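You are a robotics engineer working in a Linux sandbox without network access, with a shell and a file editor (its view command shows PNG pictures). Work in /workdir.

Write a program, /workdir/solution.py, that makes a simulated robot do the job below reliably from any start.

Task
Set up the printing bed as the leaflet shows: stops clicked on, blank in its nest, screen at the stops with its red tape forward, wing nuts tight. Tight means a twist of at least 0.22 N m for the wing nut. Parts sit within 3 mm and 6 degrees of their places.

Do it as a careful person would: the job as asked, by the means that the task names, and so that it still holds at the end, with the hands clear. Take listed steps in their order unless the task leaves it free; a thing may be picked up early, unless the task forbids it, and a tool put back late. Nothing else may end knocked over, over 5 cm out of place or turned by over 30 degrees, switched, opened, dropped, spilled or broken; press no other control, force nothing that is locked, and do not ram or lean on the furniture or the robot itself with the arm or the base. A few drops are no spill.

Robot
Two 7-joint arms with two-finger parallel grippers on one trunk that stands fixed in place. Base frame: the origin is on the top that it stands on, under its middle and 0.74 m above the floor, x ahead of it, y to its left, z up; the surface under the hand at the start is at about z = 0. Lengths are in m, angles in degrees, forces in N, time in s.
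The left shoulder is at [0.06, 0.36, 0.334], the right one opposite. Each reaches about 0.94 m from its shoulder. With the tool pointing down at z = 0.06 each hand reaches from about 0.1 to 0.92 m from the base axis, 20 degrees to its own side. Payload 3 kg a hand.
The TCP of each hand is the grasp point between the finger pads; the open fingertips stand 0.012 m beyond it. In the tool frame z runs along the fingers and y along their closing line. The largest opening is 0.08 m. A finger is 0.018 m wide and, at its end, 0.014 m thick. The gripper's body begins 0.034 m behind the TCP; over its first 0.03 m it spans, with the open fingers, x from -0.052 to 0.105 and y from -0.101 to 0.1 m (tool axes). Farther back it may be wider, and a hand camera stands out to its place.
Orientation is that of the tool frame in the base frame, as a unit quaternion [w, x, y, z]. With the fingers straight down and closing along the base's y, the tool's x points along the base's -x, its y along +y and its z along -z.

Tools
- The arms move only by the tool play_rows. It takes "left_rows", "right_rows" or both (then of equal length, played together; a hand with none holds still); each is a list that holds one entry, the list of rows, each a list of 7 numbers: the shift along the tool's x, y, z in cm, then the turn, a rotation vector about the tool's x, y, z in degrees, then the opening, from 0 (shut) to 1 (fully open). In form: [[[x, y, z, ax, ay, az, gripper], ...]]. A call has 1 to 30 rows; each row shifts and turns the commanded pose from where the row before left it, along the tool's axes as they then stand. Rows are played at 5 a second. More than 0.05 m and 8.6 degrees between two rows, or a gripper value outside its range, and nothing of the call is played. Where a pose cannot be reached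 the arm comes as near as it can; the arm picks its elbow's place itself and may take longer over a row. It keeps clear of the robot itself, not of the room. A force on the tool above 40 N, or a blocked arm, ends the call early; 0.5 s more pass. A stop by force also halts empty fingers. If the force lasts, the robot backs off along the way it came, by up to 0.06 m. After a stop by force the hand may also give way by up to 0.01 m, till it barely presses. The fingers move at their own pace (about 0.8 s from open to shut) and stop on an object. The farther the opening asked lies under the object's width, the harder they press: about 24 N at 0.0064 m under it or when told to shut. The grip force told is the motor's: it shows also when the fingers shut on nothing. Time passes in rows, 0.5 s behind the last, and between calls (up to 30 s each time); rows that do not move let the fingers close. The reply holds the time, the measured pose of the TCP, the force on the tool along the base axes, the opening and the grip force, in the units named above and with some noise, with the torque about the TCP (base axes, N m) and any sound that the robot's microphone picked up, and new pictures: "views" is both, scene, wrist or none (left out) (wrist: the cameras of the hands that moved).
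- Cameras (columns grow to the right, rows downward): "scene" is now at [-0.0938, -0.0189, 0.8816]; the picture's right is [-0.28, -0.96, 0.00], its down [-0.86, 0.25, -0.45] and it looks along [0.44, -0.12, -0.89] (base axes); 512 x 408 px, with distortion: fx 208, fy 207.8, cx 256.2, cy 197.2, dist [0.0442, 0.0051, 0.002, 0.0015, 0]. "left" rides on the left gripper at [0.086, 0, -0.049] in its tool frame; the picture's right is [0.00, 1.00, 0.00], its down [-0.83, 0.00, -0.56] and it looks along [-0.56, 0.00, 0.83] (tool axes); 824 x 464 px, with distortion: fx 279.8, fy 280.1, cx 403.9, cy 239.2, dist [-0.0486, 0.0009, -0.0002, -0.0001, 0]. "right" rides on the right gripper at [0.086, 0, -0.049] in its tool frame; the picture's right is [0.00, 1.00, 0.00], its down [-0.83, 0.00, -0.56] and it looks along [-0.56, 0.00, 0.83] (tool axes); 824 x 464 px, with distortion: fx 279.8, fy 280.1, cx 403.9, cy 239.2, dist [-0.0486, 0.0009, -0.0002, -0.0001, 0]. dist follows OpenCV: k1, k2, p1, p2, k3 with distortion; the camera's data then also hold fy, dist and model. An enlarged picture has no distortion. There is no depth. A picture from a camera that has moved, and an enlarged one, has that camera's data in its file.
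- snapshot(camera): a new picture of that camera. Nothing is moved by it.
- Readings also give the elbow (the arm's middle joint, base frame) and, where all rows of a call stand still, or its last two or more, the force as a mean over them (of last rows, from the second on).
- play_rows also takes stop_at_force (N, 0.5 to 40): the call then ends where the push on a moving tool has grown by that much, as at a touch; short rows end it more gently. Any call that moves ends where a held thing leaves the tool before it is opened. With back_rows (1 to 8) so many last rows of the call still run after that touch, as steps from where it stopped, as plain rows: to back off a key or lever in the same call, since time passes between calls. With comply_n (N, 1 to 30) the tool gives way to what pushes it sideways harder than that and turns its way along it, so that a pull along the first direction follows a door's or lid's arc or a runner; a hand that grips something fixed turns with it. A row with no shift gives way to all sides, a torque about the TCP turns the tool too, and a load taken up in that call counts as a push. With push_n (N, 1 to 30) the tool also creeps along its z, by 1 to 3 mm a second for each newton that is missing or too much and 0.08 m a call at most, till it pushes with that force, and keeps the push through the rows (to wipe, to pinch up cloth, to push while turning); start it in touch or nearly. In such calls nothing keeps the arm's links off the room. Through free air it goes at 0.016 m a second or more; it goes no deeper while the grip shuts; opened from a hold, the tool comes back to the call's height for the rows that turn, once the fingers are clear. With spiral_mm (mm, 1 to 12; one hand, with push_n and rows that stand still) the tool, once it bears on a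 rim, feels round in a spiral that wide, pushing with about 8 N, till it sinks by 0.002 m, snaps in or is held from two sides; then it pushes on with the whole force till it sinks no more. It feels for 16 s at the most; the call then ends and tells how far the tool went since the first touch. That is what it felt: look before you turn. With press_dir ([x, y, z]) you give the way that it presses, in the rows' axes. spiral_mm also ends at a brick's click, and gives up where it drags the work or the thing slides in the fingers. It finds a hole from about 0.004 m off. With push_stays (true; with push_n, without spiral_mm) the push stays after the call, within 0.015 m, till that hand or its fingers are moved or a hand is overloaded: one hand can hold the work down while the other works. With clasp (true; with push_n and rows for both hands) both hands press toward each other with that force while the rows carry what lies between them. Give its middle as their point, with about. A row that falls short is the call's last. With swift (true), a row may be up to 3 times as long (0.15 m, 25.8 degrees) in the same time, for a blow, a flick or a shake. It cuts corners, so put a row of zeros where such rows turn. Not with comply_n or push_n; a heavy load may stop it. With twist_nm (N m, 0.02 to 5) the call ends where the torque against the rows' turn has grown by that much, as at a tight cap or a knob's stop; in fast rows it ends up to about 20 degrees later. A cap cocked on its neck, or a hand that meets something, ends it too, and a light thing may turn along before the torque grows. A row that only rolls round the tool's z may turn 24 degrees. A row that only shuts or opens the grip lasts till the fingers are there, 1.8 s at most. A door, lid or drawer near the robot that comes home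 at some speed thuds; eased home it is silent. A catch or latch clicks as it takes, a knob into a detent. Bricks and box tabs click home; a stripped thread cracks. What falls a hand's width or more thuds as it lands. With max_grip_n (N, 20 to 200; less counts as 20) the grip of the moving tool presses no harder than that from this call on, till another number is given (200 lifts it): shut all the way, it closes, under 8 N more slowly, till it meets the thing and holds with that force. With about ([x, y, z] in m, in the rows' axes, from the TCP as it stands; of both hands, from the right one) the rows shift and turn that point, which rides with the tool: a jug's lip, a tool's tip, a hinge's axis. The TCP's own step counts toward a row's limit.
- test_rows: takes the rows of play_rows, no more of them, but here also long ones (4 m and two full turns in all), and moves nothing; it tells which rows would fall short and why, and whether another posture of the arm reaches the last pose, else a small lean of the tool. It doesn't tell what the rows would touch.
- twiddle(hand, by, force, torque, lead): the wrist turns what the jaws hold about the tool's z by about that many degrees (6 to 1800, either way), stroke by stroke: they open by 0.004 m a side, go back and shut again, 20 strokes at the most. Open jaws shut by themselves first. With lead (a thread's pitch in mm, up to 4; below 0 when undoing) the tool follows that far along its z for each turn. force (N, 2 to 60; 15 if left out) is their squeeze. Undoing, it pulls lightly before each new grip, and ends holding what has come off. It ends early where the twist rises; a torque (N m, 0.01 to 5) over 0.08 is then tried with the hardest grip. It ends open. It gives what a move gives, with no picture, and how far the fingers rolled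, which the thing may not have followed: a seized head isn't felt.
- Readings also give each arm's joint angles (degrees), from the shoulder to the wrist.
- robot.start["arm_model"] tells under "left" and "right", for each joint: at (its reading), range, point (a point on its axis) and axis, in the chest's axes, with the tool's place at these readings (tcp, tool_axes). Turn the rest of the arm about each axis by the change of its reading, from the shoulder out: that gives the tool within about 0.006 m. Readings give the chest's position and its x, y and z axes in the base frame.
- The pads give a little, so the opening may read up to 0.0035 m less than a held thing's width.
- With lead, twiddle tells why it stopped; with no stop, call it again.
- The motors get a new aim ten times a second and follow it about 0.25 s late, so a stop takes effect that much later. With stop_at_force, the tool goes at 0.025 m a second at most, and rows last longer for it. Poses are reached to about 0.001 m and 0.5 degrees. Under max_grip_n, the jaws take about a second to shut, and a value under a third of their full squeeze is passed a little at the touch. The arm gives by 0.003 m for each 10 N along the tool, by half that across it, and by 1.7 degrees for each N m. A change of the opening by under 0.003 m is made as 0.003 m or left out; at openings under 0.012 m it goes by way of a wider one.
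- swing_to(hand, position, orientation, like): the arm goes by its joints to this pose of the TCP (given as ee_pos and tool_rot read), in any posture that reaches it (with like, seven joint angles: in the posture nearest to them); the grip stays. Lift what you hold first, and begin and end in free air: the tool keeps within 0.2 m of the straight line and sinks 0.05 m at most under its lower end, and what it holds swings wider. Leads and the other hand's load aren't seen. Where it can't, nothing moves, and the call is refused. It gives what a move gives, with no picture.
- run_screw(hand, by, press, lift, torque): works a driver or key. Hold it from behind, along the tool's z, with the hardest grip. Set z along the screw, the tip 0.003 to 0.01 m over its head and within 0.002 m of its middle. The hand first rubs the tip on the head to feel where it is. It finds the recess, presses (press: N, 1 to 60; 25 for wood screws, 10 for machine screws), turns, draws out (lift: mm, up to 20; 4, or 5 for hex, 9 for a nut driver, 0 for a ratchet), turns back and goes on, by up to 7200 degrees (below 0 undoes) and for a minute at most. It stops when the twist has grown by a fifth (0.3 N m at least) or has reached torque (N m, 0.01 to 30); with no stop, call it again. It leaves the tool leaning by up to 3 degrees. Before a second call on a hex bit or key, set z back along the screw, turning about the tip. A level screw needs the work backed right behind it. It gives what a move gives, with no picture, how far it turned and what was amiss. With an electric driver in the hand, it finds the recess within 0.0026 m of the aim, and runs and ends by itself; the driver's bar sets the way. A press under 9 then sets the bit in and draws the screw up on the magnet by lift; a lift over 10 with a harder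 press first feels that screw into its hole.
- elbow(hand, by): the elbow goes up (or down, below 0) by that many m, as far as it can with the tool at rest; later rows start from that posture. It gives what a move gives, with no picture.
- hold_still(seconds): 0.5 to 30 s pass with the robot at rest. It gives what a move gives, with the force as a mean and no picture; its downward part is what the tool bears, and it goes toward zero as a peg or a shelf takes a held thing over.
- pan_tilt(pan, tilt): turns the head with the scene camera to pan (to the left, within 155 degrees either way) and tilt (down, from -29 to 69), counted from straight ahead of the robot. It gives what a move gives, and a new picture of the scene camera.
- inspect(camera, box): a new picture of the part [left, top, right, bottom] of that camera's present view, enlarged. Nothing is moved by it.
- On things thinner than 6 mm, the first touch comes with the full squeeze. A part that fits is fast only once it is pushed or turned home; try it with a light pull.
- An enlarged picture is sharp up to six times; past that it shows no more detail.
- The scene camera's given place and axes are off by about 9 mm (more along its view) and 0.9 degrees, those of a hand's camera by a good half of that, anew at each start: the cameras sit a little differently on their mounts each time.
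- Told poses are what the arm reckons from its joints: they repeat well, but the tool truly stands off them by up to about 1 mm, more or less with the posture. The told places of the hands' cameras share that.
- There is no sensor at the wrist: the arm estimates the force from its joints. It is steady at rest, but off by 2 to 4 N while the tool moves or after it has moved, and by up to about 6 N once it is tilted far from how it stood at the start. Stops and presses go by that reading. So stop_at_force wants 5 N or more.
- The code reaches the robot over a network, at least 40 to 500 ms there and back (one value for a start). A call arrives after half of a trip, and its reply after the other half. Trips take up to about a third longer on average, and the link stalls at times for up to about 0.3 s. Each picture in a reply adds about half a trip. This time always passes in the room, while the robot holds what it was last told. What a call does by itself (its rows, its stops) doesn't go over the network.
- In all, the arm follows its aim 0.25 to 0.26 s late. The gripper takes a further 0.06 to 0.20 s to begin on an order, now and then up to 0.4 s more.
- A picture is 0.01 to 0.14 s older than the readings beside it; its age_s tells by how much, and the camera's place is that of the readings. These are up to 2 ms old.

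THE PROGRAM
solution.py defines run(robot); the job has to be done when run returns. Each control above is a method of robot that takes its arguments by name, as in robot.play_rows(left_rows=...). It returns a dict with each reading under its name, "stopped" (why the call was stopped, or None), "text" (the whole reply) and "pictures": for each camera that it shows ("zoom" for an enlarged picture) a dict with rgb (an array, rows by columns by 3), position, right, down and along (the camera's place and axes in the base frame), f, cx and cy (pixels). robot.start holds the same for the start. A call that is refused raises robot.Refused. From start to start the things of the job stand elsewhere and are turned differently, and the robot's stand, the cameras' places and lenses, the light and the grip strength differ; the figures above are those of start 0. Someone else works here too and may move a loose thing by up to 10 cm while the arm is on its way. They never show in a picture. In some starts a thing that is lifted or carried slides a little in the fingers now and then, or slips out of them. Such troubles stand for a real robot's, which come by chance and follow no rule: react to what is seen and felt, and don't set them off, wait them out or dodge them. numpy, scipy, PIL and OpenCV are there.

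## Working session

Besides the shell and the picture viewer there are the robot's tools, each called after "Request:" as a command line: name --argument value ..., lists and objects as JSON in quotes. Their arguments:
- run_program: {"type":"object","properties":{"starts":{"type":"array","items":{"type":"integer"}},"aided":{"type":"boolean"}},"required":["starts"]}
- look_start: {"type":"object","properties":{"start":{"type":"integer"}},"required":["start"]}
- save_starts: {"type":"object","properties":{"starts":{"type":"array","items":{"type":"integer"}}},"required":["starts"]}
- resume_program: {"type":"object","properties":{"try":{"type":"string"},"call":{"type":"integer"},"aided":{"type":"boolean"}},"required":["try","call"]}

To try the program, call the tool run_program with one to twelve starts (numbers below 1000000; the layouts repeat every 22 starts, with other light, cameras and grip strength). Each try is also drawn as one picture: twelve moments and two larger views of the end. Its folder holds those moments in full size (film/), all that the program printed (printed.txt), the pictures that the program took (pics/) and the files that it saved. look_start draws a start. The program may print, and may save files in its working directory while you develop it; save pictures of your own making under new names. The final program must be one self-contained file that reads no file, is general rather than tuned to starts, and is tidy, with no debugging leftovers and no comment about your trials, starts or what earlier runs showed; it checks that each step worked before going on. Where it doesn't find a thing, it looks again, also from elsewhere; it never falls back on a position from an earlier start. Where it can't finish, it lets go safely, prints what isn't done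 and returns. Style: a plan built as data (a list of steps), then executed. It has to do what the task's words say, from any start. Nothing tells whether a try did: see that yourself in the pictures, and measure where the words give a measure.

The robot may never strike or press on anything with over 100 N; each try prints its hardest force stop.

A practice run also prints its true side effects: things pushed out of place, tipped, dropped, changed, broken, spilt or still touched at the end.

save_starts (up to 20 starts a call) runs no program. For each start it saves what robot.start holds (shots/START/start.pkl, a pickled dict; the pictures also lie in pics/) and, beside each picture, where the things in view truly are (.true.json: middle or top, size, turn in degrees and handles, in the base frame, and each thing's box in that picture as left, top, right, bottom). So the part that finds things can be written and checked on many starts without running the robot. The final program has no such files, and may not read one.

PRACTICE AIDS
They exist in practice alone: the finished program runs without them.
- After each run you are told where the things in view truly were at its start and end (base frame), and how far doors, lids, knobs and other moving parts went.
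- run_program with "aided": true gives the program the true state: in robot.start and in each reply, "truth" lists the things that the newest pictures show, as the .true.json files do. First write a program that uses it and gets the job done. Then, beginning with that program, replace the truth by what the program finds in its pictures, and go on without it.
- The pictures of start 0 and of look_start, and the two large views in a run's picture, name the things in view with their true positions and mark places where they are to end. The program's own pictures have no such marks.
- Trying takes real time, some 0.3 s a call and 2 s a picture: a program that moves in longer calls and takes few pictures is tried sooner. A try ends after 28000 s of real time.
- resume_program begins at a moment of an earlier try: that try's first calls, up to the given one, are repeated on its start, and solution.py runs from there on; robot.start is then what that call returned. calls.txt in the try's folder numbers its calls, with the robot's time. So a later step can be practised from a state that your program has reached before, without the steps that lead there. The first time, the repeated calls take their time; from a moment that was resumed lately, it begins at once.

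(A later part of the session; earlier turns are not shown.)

```bash
cd /workdir; cat src/40_arm.py src/50_plan.py
```

```text
# ---------------------------------------------------------------- the arms

class Trouble(Exception):
    """Something did not go as planned; the step is to be taken up afresh."""


class GiveUp(Exception):
    """The job cannot be finished."""


class Chain:
    """An arm's kinematics, for many postures at once."""

    def __init__(self, model, chest):
        self.zero = np.radians(model["at"])
        self.low, self.high = np.radians(model["range"]).T
        self.points = moved(chest, model["point"])
        self.axes = np.array(model["axis"]) @ chest[:3, :3].T
        self.axes /= np.linalg.norm(self.axes, axis=1, keepdims=True)
        self.tool = shift(*moved(chest, model["tcp"]))
        self.tool[:3, :3] = Rotation.from_matrix(chest[:3, :3] @ np.array(model["tool_axes"]).T).as_matrix()

    def forward(self, joints):
        pose = np.tile(np.eye(4), (len(joints), 1, 1))
        points, axes = [], []
        for k, (point, axis) in enumerate(zip(self.points, self.axes)):
            points.append(pose[:, :3, :3] @ point + pose[:, :3, 3])
            axes.append(pose[:, :3, :3] @ axis)
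            angle, cross = (joints[:, k] - self.zero[k])[:, None, None], np.cross(np.eye(3), axis)
            link = np.tile(np.eye(4), (len(joints), 1, 1))
            link[:, :3, :3] += np.sin(angle) * cross + (1 - np.cos(angle)) * (cross @ cross)
            link[:, :3, 3] = point - link[:, :3, :3] @ point
            pose = pose @ link
        return pose @ self.tool, np.stack(points, 1), np.stack(axes, 1)

    def solve(self, goals, joints, rounds, pull=0.0):
        """Postures near the given ones that reach the goals, and which of them do."""
        margin = np.radians(3)
        for k in range(rounds + 1):
            tool, points, axes = self.forward(joints)
            twist = Rotation.from_matrix(goals[:, :3, :3] @ tool[:, :3, :3].transpose(0, 2, 1)).as_rotvec()
            error = np.c_[goals[:, :3, 3] - tool[:, :3, 3], 0.3 * twist]
            if k == rounds:
                return joints, np.linalg.norm(error, axis=1) < 1.5 * MM
            rates = np.concatenate([np.cross(axes, tool[:, None, :3, 3] - points), 0.3 * axes], 2)
            wish = -joints * [0, 0, 1, 0, 1, 0, 0] * pull * (k < rounds - 5)
            error -= np.einsum("nji,nj->ni", rates, wish)
            gains = np.linalg.solve(rates.transpose(0, 2, 1) @ rates + 4e-4 * np.eye(6), error[..., None])
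            step = wish + (rates @ gains)[..., 0]
            step *= np.minimum(1, 0.5 / (np.abs(step).max(1, keepdims=True) + 1e-9))
            joints = np.clip(joints + step, self.low + margin, self.high - margin)

    def seeds(self, goals):
        """Postures to begin from for each goal: elbow up or out to either side, wrist wound either way or flipped."""
        reach = goals[:, :3, 3] - 0.2 * goals[:, :3, 2] - self.points[0]
        heading = np.degrees(np.arctan2(reach[:, 1], reach[:, 0])) * self.axes[0, 2]
        arms = [[-0.7 * swivel, lean, swivel, 135, 0.5 * swivel, 55]
                for swivel, lean in ((0, 0), (-35, 0), (35, 0), (-75, 30), (75, 30), (-75, -50), (75, -50))]
        arms += [[-40 * side, 0, 65 * side, 160, 150 * side, -20] for side in SIDES]
        kinds = np.array([[*joints, roll] for joints in arms for roll in (-150, -45, 60)])
        return np.radians(kinds + heading[:, None, None] * np.eye(7)[0])

    def strain(self, joints):
        """A cost for joints near their ends, for twisted links and for a tightly folded elbow."""
        room = np.minimum(joints - self.low, self.high - joints)
        twisted = 0.25 * (joints[:, [2, 4]] ** 2).sum(1) + 4 * (np.abs(joints[:, 4]) > np.radians(105))
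        folded = 2 * np.exp((np.degrees(joints[:, 3]) - 160) / 5)
        return 3 * np.exp(-room / np.radians(8)).sum(1) + twisted + folded

    def balls(self, joints):
        """Centres and radii of balls that cover the arm: the first seven its pedestal."""
        tool, points, axes = self.forward(joints)
        shoulder, upper, elbow, wrist, flange = (points[:, k] for k in (0, 2, 3, 4, 6))
        fore = axes[:, 4] * np.sign(((wrist - elbow) * axes[:, 4]).sum(1))[:, None]
        along = tool[:, :3, 2]
        balls = [(shoulder - [0, 0, drop], r) for drop, r in ((0.3, 0.08), (0.23, 0.07), (0.15, 0.065), (0.07, 0.07))]
        balls += [(shoulder + axes[:, 1] * side, 0.065) for side in (-0.065, 0, 0.065)]
        balls += [(shoulder + (upper - shoulder) * k, 0.062) for k in (0.35, 0.65, 0.95)]
        balls += [(elbow + axes[:, 3] * side, 0.065) for side in (-0.05, 0.05)]
        balls += [(wrist - fore * back, 0.068) for back in (0.3, 0.2, 0.1)]
        balls += [(wrist, 0.075), (flange - along * 0.13, 0.055), (flange - along * 0.04, 0.06)]
        return np.stack([b for b, _ in balls], 1), np.array([r for _, r in balls])


class Arm:
    """`pose` is where the tool was last read, `aim` where it was last sent."""

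    def __init__(self, robot, name):
        start = robot.start
        self.robot, self.name, self.heard = robot, name, ""
        chest = shift(*start["chest position"])
        chest[:3, :3] = np.array(start["chest axes"]).T
        self.chain = Chain(start["arm_model"][name], chest)
        self.read(start)
        self.aim, self.opening = self.pose, self.width
        self.lens = start["pictures"][name]
        self.mount, self.fix = inverse(self.pose) @ told_pose(self.lens), np.eye(4)
        self.home = tool_at((0.38, self.chain.points[0, 1], 0.6), 0, 20)
        seed = self.chain.seeds(self.home[None])[:, 1]
        self.home_joints = self.chain.solve(self.home[None], seed, 40, pull=0.05)[0][0]

    def read(self, reply):
        w, x, y, z = reply[f"{self.name}_tool_rot"]
        self.pose = shift(*reply[f"{self.name}_ee_pos"])
        self.pose[:3, :3] = Rotation.from_quat([x, y, z, w]).as_matrix()
        self.joints = np.radians(reply[f"{self.name}_joint angles"])
        self.width = reply[f"{self.name}_gripper_width"]
        self.force, self.twist = np.array(reply[f"{self.name}_wrist_force"]), reply[f"{self.name}_wrist_torque"][2]
        self.heard += "".join(line for line in reply["text"].splitlines() if line.startswith("heard"))
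        return reply

    def row(self, step=np.eye(4), opening=None):
        values = step_of(step)
        opening = self.opening if opening is None else opening
        return [*(values[:3] * 100).tolist(), *np.degrees(values[3:]).tolist(), float(np.clip(opening / 0.08, 0, 1))]

    def line(self, start, goal, stride=0.04, degrees=8.0):
        """Rows that lead straight from one pose to another."""
        distance, angle = apart(start, goal)
        count = max(1, int(np.ceil(max(distance / stride, angle / degrees))))
        whole = step_of(inverse(start) @ goal)
        poses = [nudge(whole * k / count) for k in range(count + 1)]
        return [self.row(inverse(a) @ b) for a, b in zip(poses, poses[1:])]

    def roll(self, degrees, lead=0.0):
        """Rows that turn the tool about its z, and follow a thread with this lead."""
        count = int(abs(degrees) / 22) + 1
        return [self.row(shift(z=lead * degrees / 360 / count) @ turn(Z, degrees / count))] * count

    def follow(self, reply, aim):
        """Takes in the reply to a move toward this aim."""
        self.read(reply)
        self.aim = self.pose if reply["stopped"] else aim
        if "left the tool" in (reply["stopped"] or ""):
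            raise Trouble(f"the {self.name} hand has lost its hold")
        return reply

    def play(self, rows, **options):
        for k in range(0, len(rows), 30):
            aim = self.aim
            for row in rows[k:k + 30]:
                aim = aim @ nudge(np.r_[np.array(row[:3]) / 100, np.radians(row[3:6])])
            reply = self.robot.play_rows(**{f"{self.name}_rows": [rows[k:k + 30]]}, views="none", **options)
            if self.follow(reply, aim)["stopped"]:
                break
        return reply

    def move(self, goal, stride=0.04, **options):
        return self.play(self.line(self.aim, goal, stride), **options)

    def creep(self, goal, **options):
        """A short move that allows for how far the tool stands off its aim."""
        return self.move(goal @ inverse(self.pose) @ self.aim, 0.01, **options)

    def reach(self, goal, stride=0.04):
        """A move that has to arrive."""
        self.move(goal, stride)
        distance, angle = apart(self.pose, goal)
        if distance > 4 * MM or angle > 3:
            self.aim = self.pose
            raise Trouble(f"the {self.name} hand was held up")

    def ease(self, goal):
        """A move in small steps that ends where the tool falls behind; returns whether it got there."""
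        way = (goal - self.aim)[:3, 3]
        way /= np.linalg.norm(way) + 1e-9
        for row in self.line(self.aim, goal, 2 * MM):
            if self.play([row])["stopped"] or (self.aim - self.pose)[:3, 3] @ way > 2 * MM:
                return False
        return True

    def feel(self):
        """Feels round for the way down under a part that bears on a rim, and pushes the part in lightly."""
        self.play([self.row()] * 2, push_n=8, spiral_mm=3, press_dir=(-self.aim[2, :3]).tolist())
        self.aim = self.pose

    def let_go(self, opening):
        """Takes any push or pull off the part, then opens the jaws."""
        self.move(raised(self.aim, (self.pose - self.aim)[2, 3]), 2 * MM)
        self.grip(opening)

    def grip(self, opening):
        self.opening = opening
        return self.play([self.row()] * 2)

    def rest(self, seconds=0.5):
        return self.read(self.robot.hold_still(seconds=seconds))

    def reaches(self, poses):
        rows = [self.row(inverse(a) @ b) for a, b in zip([self.aim, *poses], poses)]
        return "short" not in self.robot.test_rows(**{f"{self.name}_rows": [rows]})["text"]

    def swing(self, goal, joints):
        """One swing by the joints; returns whether the robot took it on."""
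        x, y, z, w = Rotation.from_matrix(goal[:3, :3]).as_quat().tolist()
        try:
            reply = self.robot.swing_to(hand=self.name, position=goal[:3, 3].tolist(), orientation=[w, x, y, z],
                                        like=np.degrees(joints).tolist())
        except self.robot.Refused:
            return False
        if self.follow(reply, goal)["stopped"]:
            raise Trouble(f"the {self.name} arm was stopped on its way")
        return True

    def glide(self, start, end, goal=None):
        """Goes from one posture to another, in swings so short that the robot picks no way round of its own."""
        tools = self.chain.forward(np.linspace(start, end, 13))[0]
        goal, points = tools[-1] if goal is None else goal, tools[:, :3, 3]
        stray = np.linalg.norm(points - np.linspace(points[0], points[-1], 13), axis=1).max()
        sink = points[[0, -1], 2].min() - points[:, 2].min()
        if stray < 0.15 and sink < 0.04 and self.swing(goal, end):
            return
        if np.abs(end - start).max() < np.radians(20):
            return self.reach(goal)
        self.glide(start, (start + end) / 2)
        self.glide((start + end) / 2, end, goal)

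    def view(self, picture):
        """The picture with the tool's pose at its taking; the fingers hide what is behind them."""
        view = View(picture, self.fix)
        view.tool = view.told @ inverse(self.mount)
        view.blockers = [(Shape(hand_shape(max(self.width - 2 * MM, 0)).solids[:6]), view.tool)]
        return view

    def look(self):
        return self.view(self.robot.snapshot(camera=self.name)["pictures"][self.name])

    def look_at(self, points):
        """An enlarged picture of these points."""
        lens = View(self.lens)
        pixels = lens.pixels(moved(inverse(self.pose @ self.mount @ self.fix), points))
        low, high = np.clip(pixels.min(0) - 10, 0, lens.size), np.clip(pixels.max(0) + 10, 0, lens.size)
        span = max(*((high - low) / lens.size), 1 / 5) * lens.size
        if span[0] > 0.8 * lens.size[0]:
            return self.look()
        corner = np.clip((low + high - span) / 2, 0, lens.size - span)
        frame = np.r_[corner, corner + span].astype(int).tolist()
        return self.view(self.robot.inspect(camera=self.name, box=frame)["pictures"]["zoom"])


# ---------------------------------------------------------------- choosing postures

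MAST = np.array([[-0.005, 0, z] for z in np.arange(0.02, 0.9, 0.06)])
PILLARS = np.array([[0.06, 0.36, 0.101], [0.06, -0.36, 0.101], [-0.005, 0, 0.036]])  # x, y, radius kept clear


class Room:
    """All that the hands and arms have to keep clear of: the bench, boxes round known bodies, and the rest."""

    def __init__(self, bodies, land=None):
        self.land = land
        backs, halves = [inverse(shift(z=-0.5))], [[3, 3, 0.5]]
        for shape, pose in bodies + ([(land.walls, np.eye(4))] if land else []):
            for solid in shape.solids:
                low, high = solid.corners.min(0), solid.corners.max(0)
                backs.append(inverse(pose @ shift(*(low + high) / 2)))
                halves.append((high - low) / 2)
        self.backs, self.halves = np.array(backs), np.array(halves)

    def gaps(self, points):
        """Each point's distance from the nearest thing."""
        low, high = points.reshape(-1, 3).min(0), points.reshape(-1, 3).max(0)
        near = self.to_boxes((low + high) / 2, slice(None)) < np.linalg.norm(high - low) / 2 + 0.15
        near[0] = True
        gaps = self.to_boxes(points, near).min(-1)
        return np.minimum(gaps, self.land.gaps(points)) if self.land else gaps

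    def to_boxes(self, points, chosen):
        backs = self.backs[chosen]
        local = points @ backs[:, :3, :3].reshape(-1, 3).T + backs[:, :3, 3].ravel()
        beyond = np.abs(local.reshape(*points.shape[:-1], -1, 3)) - self.halves[chosen]
        return np.linalg.norm(np.maximum(beyond, 0), axis=-1) + np.minimum(beyond.max(-1), 0)


def skin(solids, spacing):
    """Points on the faces of these solids' bounding boxes."""
    points = []
    for solid in solids:
        low, high = solid.corners.min(0), solid.corners.max(0)
        grid = np.array(list(itertools.product(*(np.linspace(a, b, int((b - a) / spacing) + 2)
                                                 for a, b in zip(low, high)))))
        points.append(grid[(np.isclose(grid, low) | np.isclose(grid, high)).any(1)])
    return np.vstack(points)


@functools.lru_cache(maxsize=None)
def hand_skin(opening):
    solids = hand_shape(opening).solids
    return skin(solids[:4], 6 * MM), skin(solids[4:], 14 * MM)


def crowding(gaps, least, fade):
    """A cost that grows as the gaps close, and is endless under the least one."""
    return np.where(gaps < least, np.inf, np.exp(-np.maximum(gaps - least, 0) / fade))


def carried(poses, points):
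    return points @ poses[:, :3, :3].transpose(0, 2, 1) + poses[:, None, :3, 3]


def hand_cost(room, pose, opening):
    """How near the hand comes to things and the robot; the fingertips may all but touch what they stand over."""
    fingers, body = (moved(pose, points) for points in hand_skin(opening))
    points = np.vstack([pose[:3, 3], fingers, body])
    to_pillars = np.linalg.norm(points[:, None, :2] - PILLARS[:, :2], axis=2) - PILLARS[:, 2]
    to_pillars[0] -= 25 * MM
    fingers[:, 2] = np.maximum(fingers[:, 2] + 0.5 * MM, fingers[:, 2].min() + 0.8 * MM)
    return float(2 * crowding(room.gaps(fingers).min(), 0.3 * MM, 3 * MM)
                 + 3 * crowding(room.gaps(body).min(), 3 * MM, 8 * MM)
                 + 5 * crowding(to_pillars.min(), -1 * MM, 6 * MM))


def arm_gaps(arm, other, room, joints):
    """How far these postures stay beyond a safe distance from the rest of the robot, the arm itself and the room."""
    centres, radii = arm.chain.balls(joints)
    tool = arm.chain.forward(joints)[0]
    hand = carried(tool, np.array([[0, -75, -65], [0, 0, -65], [0, 75, -65], [90, 0, -68], [0, 0, -5]]) * MM)
    parts, sizes = np.concatenate([centres[:, 7:], hand], 1), np.r_[radii[7:], 0.04, 0.045, 0.04, 0.03, 0.025]
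    far_centres, far_radii = other.chain.balls(other.home_joints[None])
    fixed = np.vstack([far_centres[0], MAST, moved(other.home, [0, 0, -0.05])])
    fixed_sizes = np.r_[far_radii[:7], far_radii[7:] + 0.03, np.full(len(MAST), 0.045), 0.14]
    to_robot = np.linalg.norm(parts[:, :, None] - fixed, axis=3) - sizes[:, None] - fixed_sizes
    to_self = np.linalg.norm(parts[:, 8:, None] - centres[:, None, :9], axis=3) - sizes[8:, None] - radii[:9]
    to_room = room.gaps(centres[:, 7:]) - radii[7:] - np.r_[[0.04] * 6, [0.01] * 5]
    return np.c_[to_robot.min((1, 2)), to_self.min((1, 2)), to_room.min(1)]


def arm_cost(arm, other, room, joints):
    return arm.chain.strain(joints) + 3 * crowding(arm_gaps(arm, other, room, joints), 0, 0.015).sum(1)


def postures(arm, other, room, paths):
    """For each path of poses, the cost of the best way to follow it and the posture to begin in."""
    seeds = arm.chain.seeds(paths[:, -1])
    count = seeds.shape[1]
    goals = np.repeat(paths, count, 0)
    joints, fine = arm.chain.solve(goals[:, -1], seeds.reshape(-1, 7), 25, pull=0.02)
    cost = np.where(fine, 0.0, np.inf)
    for k in reversed(range(paths.shape[1])):
        live = np.flatnonzero(np.isfinite(cost))
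        if len(live):
            joints[live], fine = arm.chain.solve(goals[live, k], joints[live], 6)
            here = np.where(fine, arm_cost(arm, other, room, joints[live]), np.inf)
            cost[live] = np.maximum(cost[live], here)
    cost = (cost + 0.05 * np.abs(joints - arm.joints).max(1)).reshape(-1, count)
    return cost.min(1), joints.reshape(-1, count, 7)[np.arange(len(paths)), cost.argmin(1)]


def route(arm, other, room, end, load):
    """The postures to pass from the present one to the end, so that the arm, the hand and the load stay clear."""
    points = np.vstack([hand_skin(0.08)[1][::7], [0, 0, 0.012], *load])

    def gaps(joints):
        to_room = room.gaps(carried(arm.chain.forward(joints)[0], points)).min() - 0.02
        return np.r_[arm_gaps(arm, other, room, joints).min(0), to_room]

    def shortfall(stops):
        return max((least - gaps(np.linspace(a, b, 22))).max() for a, b in zip(stops, stops[1:]))

    ends = np.array([arm.joints, end])
    least, highs = np.minimum(gaps(ends), 0) - 1 * MM, arm.chain.forward(ends)[0]
    highs[:, 2, 3] = np.maximum(highs[:, 2, 3], 0.4)
    (up, over), home = arm.chain.solve(highs, ends, 15)[0], arm.home_joints
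    aside = (home + ends.sum(0)) / 3 + np.random.default_rng(0).normal(0, 0.5, (60, 7))
    vias = [[], [up], [over], [home], [up, over], [up, home], [home, over], [up, home, over]]
    vias += [[joints] for joints in np.clip(aside, arm.chain.low + 0.1, arm.chain.high - 0.1)]
    routes = [[arm.joints, *via, end] for via in vias]
    best = next((stops for stops in routes if shortfall(stops) <= 0), None) or min(routes, key=shortfall)
    if shortfall(best) > 0.012:
        raise Trouble(f"the {arm.name} arm finds no clear way")
    return best
```

```bash
cd /workdir; cat src/60_crew.py
```

```text
# ---------------------------------------------------------------- moving about and keeping track

def hover(pose, height=0.14):
    """Above a pose, and a little back along the fingers if these lean."""
    back = Z - 0.5 * pose[:3, 2]
    return shift(*back / back[2] * height) @ pose


def approach(pose, gap=0.04):
    """The way to a pose from free air."""
    return [hover(raised(pose, gap), 0.1), raised(pose, gap), pose]


def around(point, radius):
    return point[0] - radius, point[0] + radius, point[1] - radius, point[1] + radius


class Bench:
    """The two arms and what is known of the bench."""

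    def __init__(self, robot):
        self.arms = [Arm(robot, "left"), Arm(robot, "right")]
        self.skilled = []
        self.bed, self.built, self.land = None, BED, None
        self.loose, self.mounted, self.fixed = [], [], []
        self.overviews, self.met, self.shunned = [], [], []

    def other(self, arm):
        return self.arms[arm is self.arms[0]]

    def bodies(self, but=None):
        bed = [] if self.bed is None else [(self.built, self.bed)]
        return bed + self.fixed + [(thing.kind.shape, thing.pose) for thing in self.loose if thing is not but]

    def room(self, but=None):
        return Room(self.bodies(but), self.land)

    def rate(self, arm, paths, openings, but=None):
        """The cost of each path, which begins in free air, and the posture to begin it in."""
        room, paths = self.room(but), np.array(paths)
        cost = np.array([max(hand_cost(room, pose, opening) for pose in path[min(1, len(path) - 1):])
                         for path, opening in zip(paths, np.broadcast_to(openings, len(paths)))])
        joints, live = np.zeros((len(paths), 7)), np.isfinite(cost)
        if live.any():
            strain, joints[live] = postures(arm, self.other(arm), room, paths[live])
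            cost[live] += strain
        failures = np.array([sum(hand is arm and np.all(np.less(apart(pose, path[-1]), (0.02, 12)))
                                 for hand, pose in self.shunned) for path in paths])
        return cost + np.where(failures > 2, np.inf, 4 * failures), joints

    def rise(self, arm):
        """Straight up out of the work, then on into free air."""
        missing = 0.17 - arm.aim[2, 3]
        if missing > 0.02:
            first = raised(arm.aim, min(0.04, missing / 2))
            arm.play(arm.line(arm.aim, first, 0.02) + arm.line(first, hover(first, 0.17 - first[2, 3])))

    def go(self, arm, pose, joints, load=()):
        """Out of the work, and through free air to a pose."""
        self.rise(arm)
        stops = route(arm, self.other(arm), self.room(), joints, load)
        for start, end in zip(stops, stops[1:]):
            arm.glide(start, end, pose if end is stops[-1] else None)

    def park(self, arm):
        if apart(arm.aim, arm.home)[0] > 0.01:
            self.go(arm, arm.home, arm.home_joints)

    def travel(self, arm, pose, joints, load=()):
        self.park(self.other(arm))
        self.go(arm, pose, joints, load)

    def come_over(self, arm, path, joints, load=()):
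        """To the beginning of a path, making sure that the rest of it is in reach."""
        self.shunned.append((arm, path[-1]))
        self.travel(arm, path[0], joints, load)
        if not arm.reaches(path[1:]):
            raise Trouble(f"the {arm.name} hand would fall short")
        self.shunned.pop()

    def visit(self, arms, poses):
        """Takes whichever arm suits best to the pose that suits it best; returns that arm or None."""
        rated = [(cost, joints, arm, pose) for arm in arms
                 for cost, joints, pose in zip(*self.rate(arm, [[pose] for pose in poses], 0.08), poses)]
        cost, joints, arm, pose = min(rated, key=lambda entry: entry[0])
        try:
            if np.isfinite(cost):
                self.travel(arm, pose, joints)
                arm.rest()
                return arm
        except Trouble:
            pass
        return None

    # ---- the bed

    def spot_bed(self, view, area):
        for _, point, yaw in sightings(view, BEDS, area, 0.3)[:3]:
            guess = flat(point[0], point[1], yaw) @ at(0, -12, 0)
            fit = Fit([view], self.built, guess, reaches=(16, 12, 8, 5, 3, 2))
            if fit.quality > 0.35:
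                self.bed = fit.pose
                return True
        return False

    def find_bed(self):
        area = (0.05, 0.75, -1.0, 1.0)
        for arm in self.arms:
            self.park(arm)
        if any(self.spot_bed(arm.look(), area) for arm in self.arms):
            return
        for y in (0, 0.45, -0.45):
            arm = self.visit(self.arms, [tool_at((0.36, y, 0.45), 0, 20)])
            if arm and self.spot_bed(arm.look(), area):
                return
        raise Trouble("the bed is not to be seen")

    def learn_camera(self, arm):
        """Looks at the bed from several sides, to learn how the camera truly sits on this hand."""
        views, mounts = [], []
        for yaw, pitch, distance in ((0, 34, 0.27), (-70, -8, 0.24), (0, -8, 0.22), (70, -8, 0.24), (170, 20, 0.22)):
            poses = []
            for swerve in (0, -25, 25):
                tool = tool_at((0, 0, 0), yaw + swerve, pitch)
                camera = tool @ arm.mount
                poses.append(shift(*moved(self.bed, [0, 0.012, 0.03]) - distance * camera[:3, 2] - camera[:3, 3]) @ tool)
            if self.visit([arm], [raised(pose, max(0, 0.17 - pose[2, 3])) for pose in poses]):
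                views.append(arm.look())
                mounts.append(step_of(inverse(arm.pose @ arm.mount) @ views[-1].told))
        if len(views) >= 2:
            bed, fix, quality = calibrate(views, self.bed, 1.5 * MM if self.skilled else 20 * MM)
            if quality > 0.45:
                arm.mount, arm.fix = arm.mount @ nudge(np.mean(mounts, 0)), fix
                self.bed = flat(*bed[:2, 3], yaw_of(bed))
                self.skilled.append(arm)

    def refit_bed(self, views, others=()):
        """The bed's pose as these views show it; it is loose, and may have shifted."""
        others, spread = [*others, *self.bodies()[1:]], np.array([0.01, 0.01, 0.001, 0.004, 0.004, 0.1])
        fit = max((Fit(views, self.built, self.bed, spread, reaches, others=others)
                   for reaches in ((4, 2.5, 1.2, 0.7), (10, 6, 4, 2.5, 1.2, 0.7))), key=QUALITY)
        if fit.quality < 0.3:
            return None
        self.bed = flat(*fit.pose[:2, 3], yaw_of(fit.pose))
        return fit.pose

    # ---- the loose parts

    def supports(self, view, kind, point, yaw):
        """Frames on the known surfaces that would bear a thing which shows at the point."""
        room, eye, frames = Room(self.bodies()), view.pose[:3, 3], []
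        feet = np.array([[a * kind.patch[0], b * kind.patch[1], 0] for a in (0, -1, 1) for b in (0, -1, 1)]) * MM
        for level in (0, BLOCK, PLATE, PLATE + 5, PADS + 1, RAIL + 0.5, RAIL + 10.7):
            x, y, _ = eye + (point - eye) * (eye[2] - (level + kind.patch[2]) * MM) / (eye[2] - point[2])
            frame = flat(x, y, yaw, level * MM)
            under, over = room.gaps(moved(frame, [feet - 1 * MM * Z, feet + 2 * MM * Z]))
            if ((under < 0.6 * MM) & (over > 0)).any() or kind is BLANKS and level == BLOCK:
                frames.append(frame)
        return frames

    def close_look(self, arm, thing):
        size = np.hypot(*thing.kind.patch[:2]) * MM + 12 * MM
        return arm.look_at(np.vstack([moved(thing.base, circle(0, 0, 0, size, 8)), thing.corners]))

    def spares(self, kind):
        return [thing for thing in self.loose if thing.kind is kind]

    def places(self, kind):
        """Where the known parts of this kind are, loose or on the bed."""
        return ([thing.pose for thing in self.spares(kind)]
                + [self.bed @ seat for other, seat in self.mounted if other is kind])

    def is_known(self, kind, frame):
        return any(np.linalg.norm((pose - frame)[:2, 3]) < 15 * MM for pose in self.places(kind))

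    def scan(self, arm, kinds, area, least):
        """Adds the parts of these kinds that the arm's camera shows in the area."""
        view = arm.look()
        for kind in kinds:
            for _, point, yaw in sightings(view, kind, area, least, self.bodies()[least < 0.4:])[:6]:
                frames = self.supports(view, kind, point, yaw)
                if len(self.places(kind)) == kind.number or not frames or self.is_known(kind, frames[0]):
                    continue
                close = self.close_look(arm, Thing(kind, kind.lies[0], frames[0]))
                thing = recognise(close, kind, frames, self.bodies())
                if thing.quality > SURE and not self.is_known(kind, thing.frame):
                    self.loose.append(thing)
                    self.met.append((kind.shape, thing.pose))
        return view

    def lookouts(self, wide):
        """Poses that overlook the bench round the bed."""
        middle = self.bed[1, 3]
        stands = [(0.35, middle + side, 0.38, 0) for side in (0.28, 0, -0.3)]
        if wide:
            stands += [(0.3, middle + side, 0.3, yaw) for side, yaw in ((0.2, 180), (-0.25, 180), (-0.5, 0), (0.42, 0))]
        return [[tool_at(stand[:3], stand[3] + swerve, 22) for swerve in (0, -20, 20)] for stand in stands]

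    def search_area(self):
        return 0.0, 0.72, self.bed[1, 3] - 0.66, self.bed[1, 3] + 0.62

    def survey(self):
        for _ in range(3):
            if not self.skilled:
                self.find_bed()
                for arm in sorted(self.arms, key=lambda arm: abs(arm.home[1, 3] - self.bed[1, 3])):
                    self.learn_camera(arm)
        if not self.skilled:
            raise GiveUp("neither camera shows the bed well")
        self.met.append((BED, self.bed))
        for poses in self.lookouts(wide=False):
            arm = self.visit(self.skilled, poses)
            if arm:
                self.overviews.append(self.scan(arm, PARTS, self.search_area(), 0.5))
        self.land = Land(self.overviews, self.met)

    def seek(self, kind, near):
        """Looks for a part of this kind, first round the given point, ever less choosy about its colour."""
        known = len(self.spares(kind))
        for least, wide in ((0.5, False), (0.2, True), (0.07, True)):
            for poses in sorted(self.lookouts(wide), key=lambda poses: abs(poses[0][1, 3] - near[1])):
                arm = self.visit(self.skilled, poses)
                if arm:
                    self.scan(arm, [kind], self.search_area(), least)
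                if len(self.spares(kind)) > known:
                    self.land = Land(self.overviews, self.met)
                    return True
        return False
```

```bash
cd /workdir; cat src/70_hands.py
```

```text
# ---------------------------------------------------------------- picking up and putting down

class Way(NamedTuple):
    cost: float
    arm: Arm
    thing: Thing
    grasp: Grasp
    joints: np.ndarray


class Load:
    """A part in a hand; `pose` is its pose in the tool's frame, and `meant` the one that the grasp was to give."""

    def __init__(self, arm, thing, grasp):
        self.arm, self.kind, self.lie, self.grasp = arm, thing.kind, thing.lie, grasp
        self.pose, self.meant = inverse(arm.pose) @ thing.pose, inverse(grasp.tool) @ thing.lie.pose
        self.use, self.setbacks = grasp.use, 0

    @property
    def corners(self):
        return moved(self.pose, self.kind.shape.corners)

    @property
    def tilt(self):
        """How far it has turned in the pads, about their closing line, in degrees."""
        return float(np.degrees(step_of(self.pose @ inverse(self.meant))[4]))

    def is_lost(self):
        return self.arm.width < 2 * MM


def way_in(step, bed, yaw, held):
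    """The tool's poses that lead a held part into its seat."""
    return [shift(*bed[:3, :3] @ offset * MM) @ bed @ step.seat @ turn(Z, yaw) @ inverse(held) for offset in step.way_in]


class Hands(Bench):
    """Takes the loose parts up, and sets them down where and as they can be taken better."""

    IN_HAND = np.array([0.003, 0.0003, 0.003, 0.02, 0.1, 0.02])
    HIGH, LOW = 0.1, 0.035

    def __init__(self, robot):
        super().__init__(robot)
        self.load, self.detours, self.headroom = None, 0, self.HIGH

    def stoop(self, step):
        """Where no hand can come over a seat from high above, the hands are to come in low."""
        if self.headroom == self.LOW:
            raise GiveUp(f"no hand reaches the place of the {step.name}")
        self.headroom = self.LOW
        raise Trouble("the place cannot be reached from high above")

    def seatings(self, arm, step, helds):
        """For each pose in the hand and each turn of the seat: the cost, the first posture and the path.

        The path begins where the part leaves the camera a view of the bed.
        """
        paths = []
        for held, yaw in itertools.product(helds, step.turns):
            poses = way_in(step, self.bed, yaw, held)
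            aside = shift(*1.5 * (poses[0] @ held - poses[0])[:2, 3])
            above = hover(poses[0], self.headroom)
            paths.append([aside @ above, above, poses[0], raised(poses[-1], 1 * MM)])
        paths = np.array(paths)
        _, first, which = np.unique(paths.round(3).reshape(len(paths), -1) + 0.0, True, True, axis=0)
        cost, joints = self.rate(arm, paths[first], step.release * MM)
        shape = len(helds), len(step.turns)
        return cost[which].reshape(shape), joints[which].reshape(*shape, 7), paths.reshape(*shape, -1, 4, 4)

    def handicaps(self, step):
        """For each arm and grasp, what seating the part costs beyond the cheapest way."""
        lie = step.kind.lies[0]
        grasps = [grasp for grasp in lie.grasps if grasp.use == "fit"]
        helds = [inverse(grasp.tool) @ lie.pose for grasp in grasps]
        costs = {(arm, id(grasp)): cost for arm in self.skilled
                 for grasp, cost in zip(grasps, self.seatings(arm, step, helds)[0].min(1))}
        least = min(costs.values())
        if not np.isfinite(least):
            self.stoop(step)
        return {key: cost - least for key, cost in costs.items()}

    def ways(self, pairs, handicaps, but=None):
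        """The feasible ways to take a thing up by its grasp, with what it costs to bring it to its seat."""
        ways, onward = [], {"right": 2.0, "shunt": 6.0 + 4 * self.detours}
        for arm in self.skilled if pairs else []:
            cost, joints = self.rate(arm, [approach(thing.frame @ grasp.tool) for thing, grasp in pairs],
                                     [grasp.gape for _, grasp in pairs], but)
            cost += [grasp.cost + (onward.get(grasp.use) or handicaps[arm, id(grasp)]) for _, grasp in pairs]
            ways += [Way(c, arm, *pair, j) for c, pair, j in zip(cost, pairs, joints) if np.isfinite(c)]
        return ways

    def fetch(self, step):
        if len(self.places(step.kind)) < step.kind.number:
            self.seek(step.kind, self.bed[:3, 3])
        if not self.spares(step.kind):
            raise GiveUp(f"no {step.kind.name} is to be seen")
        handicaps = self.handicaps(step)
        for grasps in (Thing.grasps, Thing.snatches):
            ways = [way for thing in self.spares(step.kind)
                    for way in self.ways([(thing, grasp) for grasp in grasps(thing)], handicaps, but=thing)]
            if ways:
                return self.take(*min(ways, key=lambda way: way.cost)[1:])
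        self.loose.remove(self.spares(step.kind)[0])
        raise Trouble(f"no hand can take the {step.kind.name} where it lies")

    def locate(self, arm, thing, closely):
        """The thing as it lies now; if that is not as it was, the plan is off."""
        kind, others = thing.kind, self.bodies(thing)
        view = self.close_look(arm, thing)
        found = settle([view], thing, (3, 2, 1.2, 0.7), others)
        for frames in ([thing.base], [at(x, y, 0) @ thing.base for x in (-4, 4) for y in (-4, 4)]):
            if found.quality < CERTAIN or not closely and len(frames) == 1:
                rival = recognise(view, kind, frames, others)
                found = rival if rival.quality > found.quality + 0.05 else oriented([view], found, others)
        self.loose.remove(thing)
        if found.quality < SURE:
            self.rise(arm)
            self.scan(arm, [kind], around(thing.frame[:3, 3], 0.16), 0.4)
            raise Trouble(f"the {kind.name} is not where it was")
        self.loose.append(found)
        distance, angle = apart(thing.frame, found.frame)
        if found.lie is not thing.lie or distance > 8 * MM or angle > 12:
            raise Trouble(f"the {kind.name} lies otherwise than it seemed")
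        return found

    def take(self, arm, thing, grasp, joints):
        self.come_over(arm, approach(thing.frame @ grasp.tool), joints)
        arm.grip(grasp.gape)
        thing = self.locate(arm, thing, closely=False)
        self.shunned.append((arm, thing.frame @ grasp.tool))
        arm.reach(raised(thing.frame @ grasp.tool, 0.04), 0.03)
        thing = self.locate(arm, thing, closely=True)
        goal = thing.frame @ grasp.tool
        arm.creep(raised(goal, 0.02))
        arm.creep(goal, stop_at_force=12)
        if apart(arm.pose, goal)[0] > 2.5 * MM:
            raise Trouble(f"the fingers met something on the way to the {thing.kind.name}")
        if grasp.dip:
            arm.move(raised(arm.aim, (goal - arm.pose)[2, 3] - grasp.dip), 0.6 * MM)
        load = Load(arm, thing, grasp)
        arm.grip(0)
        least = 8 * MM if grasp.use == "shunt" else grasp.width - 4 * MM
        if not least < arm.width < grasp.width + 2.5 * MM:
            arm.grip(grasp.gape)
            raise Trouble(f"the fingers did not close on the {thing.kind.name} as they should")
        if thing.base[2, 3] > (PLATE - 2) * MM and not arm.ease(raised(arm.aim, 0.026)):
            arm.let_go(grasp.gape)
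            raise Trouble(f"the {thing.kind.name} is caught on the bed")
        self.shunned.pop()
        self.loose.remove(thing)
        self.load = load
        if thing.kind is BLANKS and abs(thing.base[2, 3] - BLOCK * MM) < 1 * MM:
            self.fixed.append((WOOD, thing.base))
        self.rise(arm)
        self.mind_load()

    def mind_load(self, view=None):
        """Sees how the part sits in the fingers; it may have slid in them or out of them."""
        load = self.load
        arm, shape = load.arm, load.kind.shape
        if load.is_lost():
            raise Trouble(f"the {load.kind.name} has slipped out of the fingers")
        view = view or arm.look_at(moved(arm.pose @ load.pose, shape.corners * 1.3))

        def fitted(start, reaches):
            return Fit([view], shape, view.tool @ start, self.IN_HAND, reaches, view.tool, self.bodies())

        fit = fitted(load.pose, (3, 2, 1.2, 0.6, 0.4))
        if fit.quality < 0.5 or apart(fit.pose, view.tool @ load.pose)[0] > 2 * MM:
            starts = [at(x, 0, z) @ turn(Y, tilt) @ load.pose for x in (-5, 0, 5) for z in (0, 6) for tilt in (-15, 0, 15)]
            start = max((fitted(start, (4, 2.5, 1.2)) for start in [*starts, load.meant]), key=QUALITY)
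            fit = max(fit, fitted(inverse(view.tool) @ start.pose, (1.2, 0.6, 0.4)), key=QUALITY)
        if fit.quality > 0.3:
            load.pose = inverse(view.tool) @ fit.pose
        if load.use == "fit" and (fit.quality < 0.3 or abs(load.tilt) > 12):
            load.use = "shunt"
            raise Trouble(f"the {load.kind.name} sits badly in the fingers")
        return fit.pose

    def free_spots(self, arm, radius):
        """Bare places on the bench, handy for this arm and apart from one another."""
        points = ground((0.1, 0.66, self.bed[1, 3] - 0.6, self.bed[1, 3] + 0.6), 0.01, 4 * MM)
        space = 0.01 * ndimage.distance_transform_edt(np.pad(self.room().gaps(points) > 3.5 * MM, 1))[1:-1, 1:-1]
        spread = np.linalg.norm(points[..., :2] - arm.chain.points[0, :2], axis=2)
        to_bed = np.linalg.norm(points - self.bed[:3, 3], axis=2)
        merit = 3 * np.minimum(space - radius, 0.09) - np.abs(spread - 0.42) - 0.3 * to_bed
        merit[(space < radius + 0.025) | (points[..., 0] < 0.2) | (spread < 0.24)] = -np.inf
        spots = []
        while np.isfinite(merit.max()) and len(spots) < 7:
            spots.append(points[np.unravel_index(merit.argmax(), merit.shape)] * [1, 1, 0])
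            merit[np.linalg.norm(points - spots[-1], axis=2) < 0.07] = -np.inf
        return spots

    def landing(self, spot, yaw):
        """The tool's pose that sets the load down on the spot, and the thing that then rests there."""
        load = self.load
        lie = load.kind.lies[0] if load.use == "right" else load.lie
        tool = tool_at((0, 0, 0), yaw, np.clip(load.grasp.pitch - load.tilt, -30, 45))
        part = tool @ load.pose
        lowest = min(moved(tool, load.corners)[:, 2].min(), moved(tool, hand_skin(0.0)[0])[:, 2].min() - 0.8 * MM)
        middle = moved(part, load.kind.shape.corners.mean(0))
        tool = shift(*spot[:2] - middle[:2], 0.2 * MM - lowest) @ tool
        frame = tool @ load.pose @ inverse(lie.pose)
        return tool, Thing(load.kind, lie, flat(*frame[:2, 3], yaw_of(frame)))

    def put_down(self, step):
        """Sets the load down, upright if it was taken for that, where it can best be taken again."""
        load = self.load
        arm, gape = load.arm, load.grasp.gape
        radius = np.hypot(*load.kind.patch[:2]) * MM
        choices = [(spot, yaw) for spot in self.free_spots(arm, radius) for yaw in ROUND]
        if not choices:
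            raise Trouble("there is no room on the bench")
        tools, things = zip(*(self.landing(*choice) for choice in choices))
        cost, joints = self.rate(arm, [approach(tool) for tool in tools], gape)
        best = np.argsort(cost)[:24]
        pairs = [(things[k], grasp) for k in best for grasp in things[k].grasps() if grasp.use != "shunt"]
        ways = self.ways(pairs, self.handicaps(step))
        onward = [min([20] + [way.cost for way in ways if way.thing is things[k]]) for k in best]
        chosen = best[np.argmin(cost[best] + onward)]
        if not np.isfinite(cost[chosen]):
            raise Trouble("no bare place is in reach")
        self.come_over(arm, approach(tools[chosen]), joints[chosen], load.corners)
        arm.rest()
        if load.setbacks < 6:
            self.check_bare(arm, choices[chosen][0], radius + 0.02)
        arm.reach(raised(tools[chosen], 0.025), 0.03)
        self.mind_load()
        tool, thing = self.landing(*choices[chosen])
        arm.creep(raised(tool, 0.008))
        arm.ease(raised(arm.aim, tool[2, 3] - arm.pose[2, 3]))
        arm.let_go(gape)
        self.load, self.detours = None, self.detours + 1
        self.loose.append(thing)
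        self.rise(arm)

    def check_bare(self, arm, spot, radius):
        view, corners = arm.look(), self.load.corners / MM
        held = Shape([box(*np.c_[corners.min(0) - 8, corners.max(0) + 8].ravel()), box(*[-30, 30] * 3)])
        points = ground(around(spot, radius), CELL, 0)
        tone, shown = from_above(view, points, self.bodies())
        shown &= ~view.blocked(points.reshape(-1, 3), [(held, view.tool)]).reshape(shown.shape)
        strange = ndimage.binary_opening(shown & (evidence("bench", tone) < 0.1), np.ones((4, 4), bool))
        if strange.any():
            self.fixed.append((PATCH, shift(*points[strange].mean(0))))
            raise Trouble("something lies on the chosen place")
```

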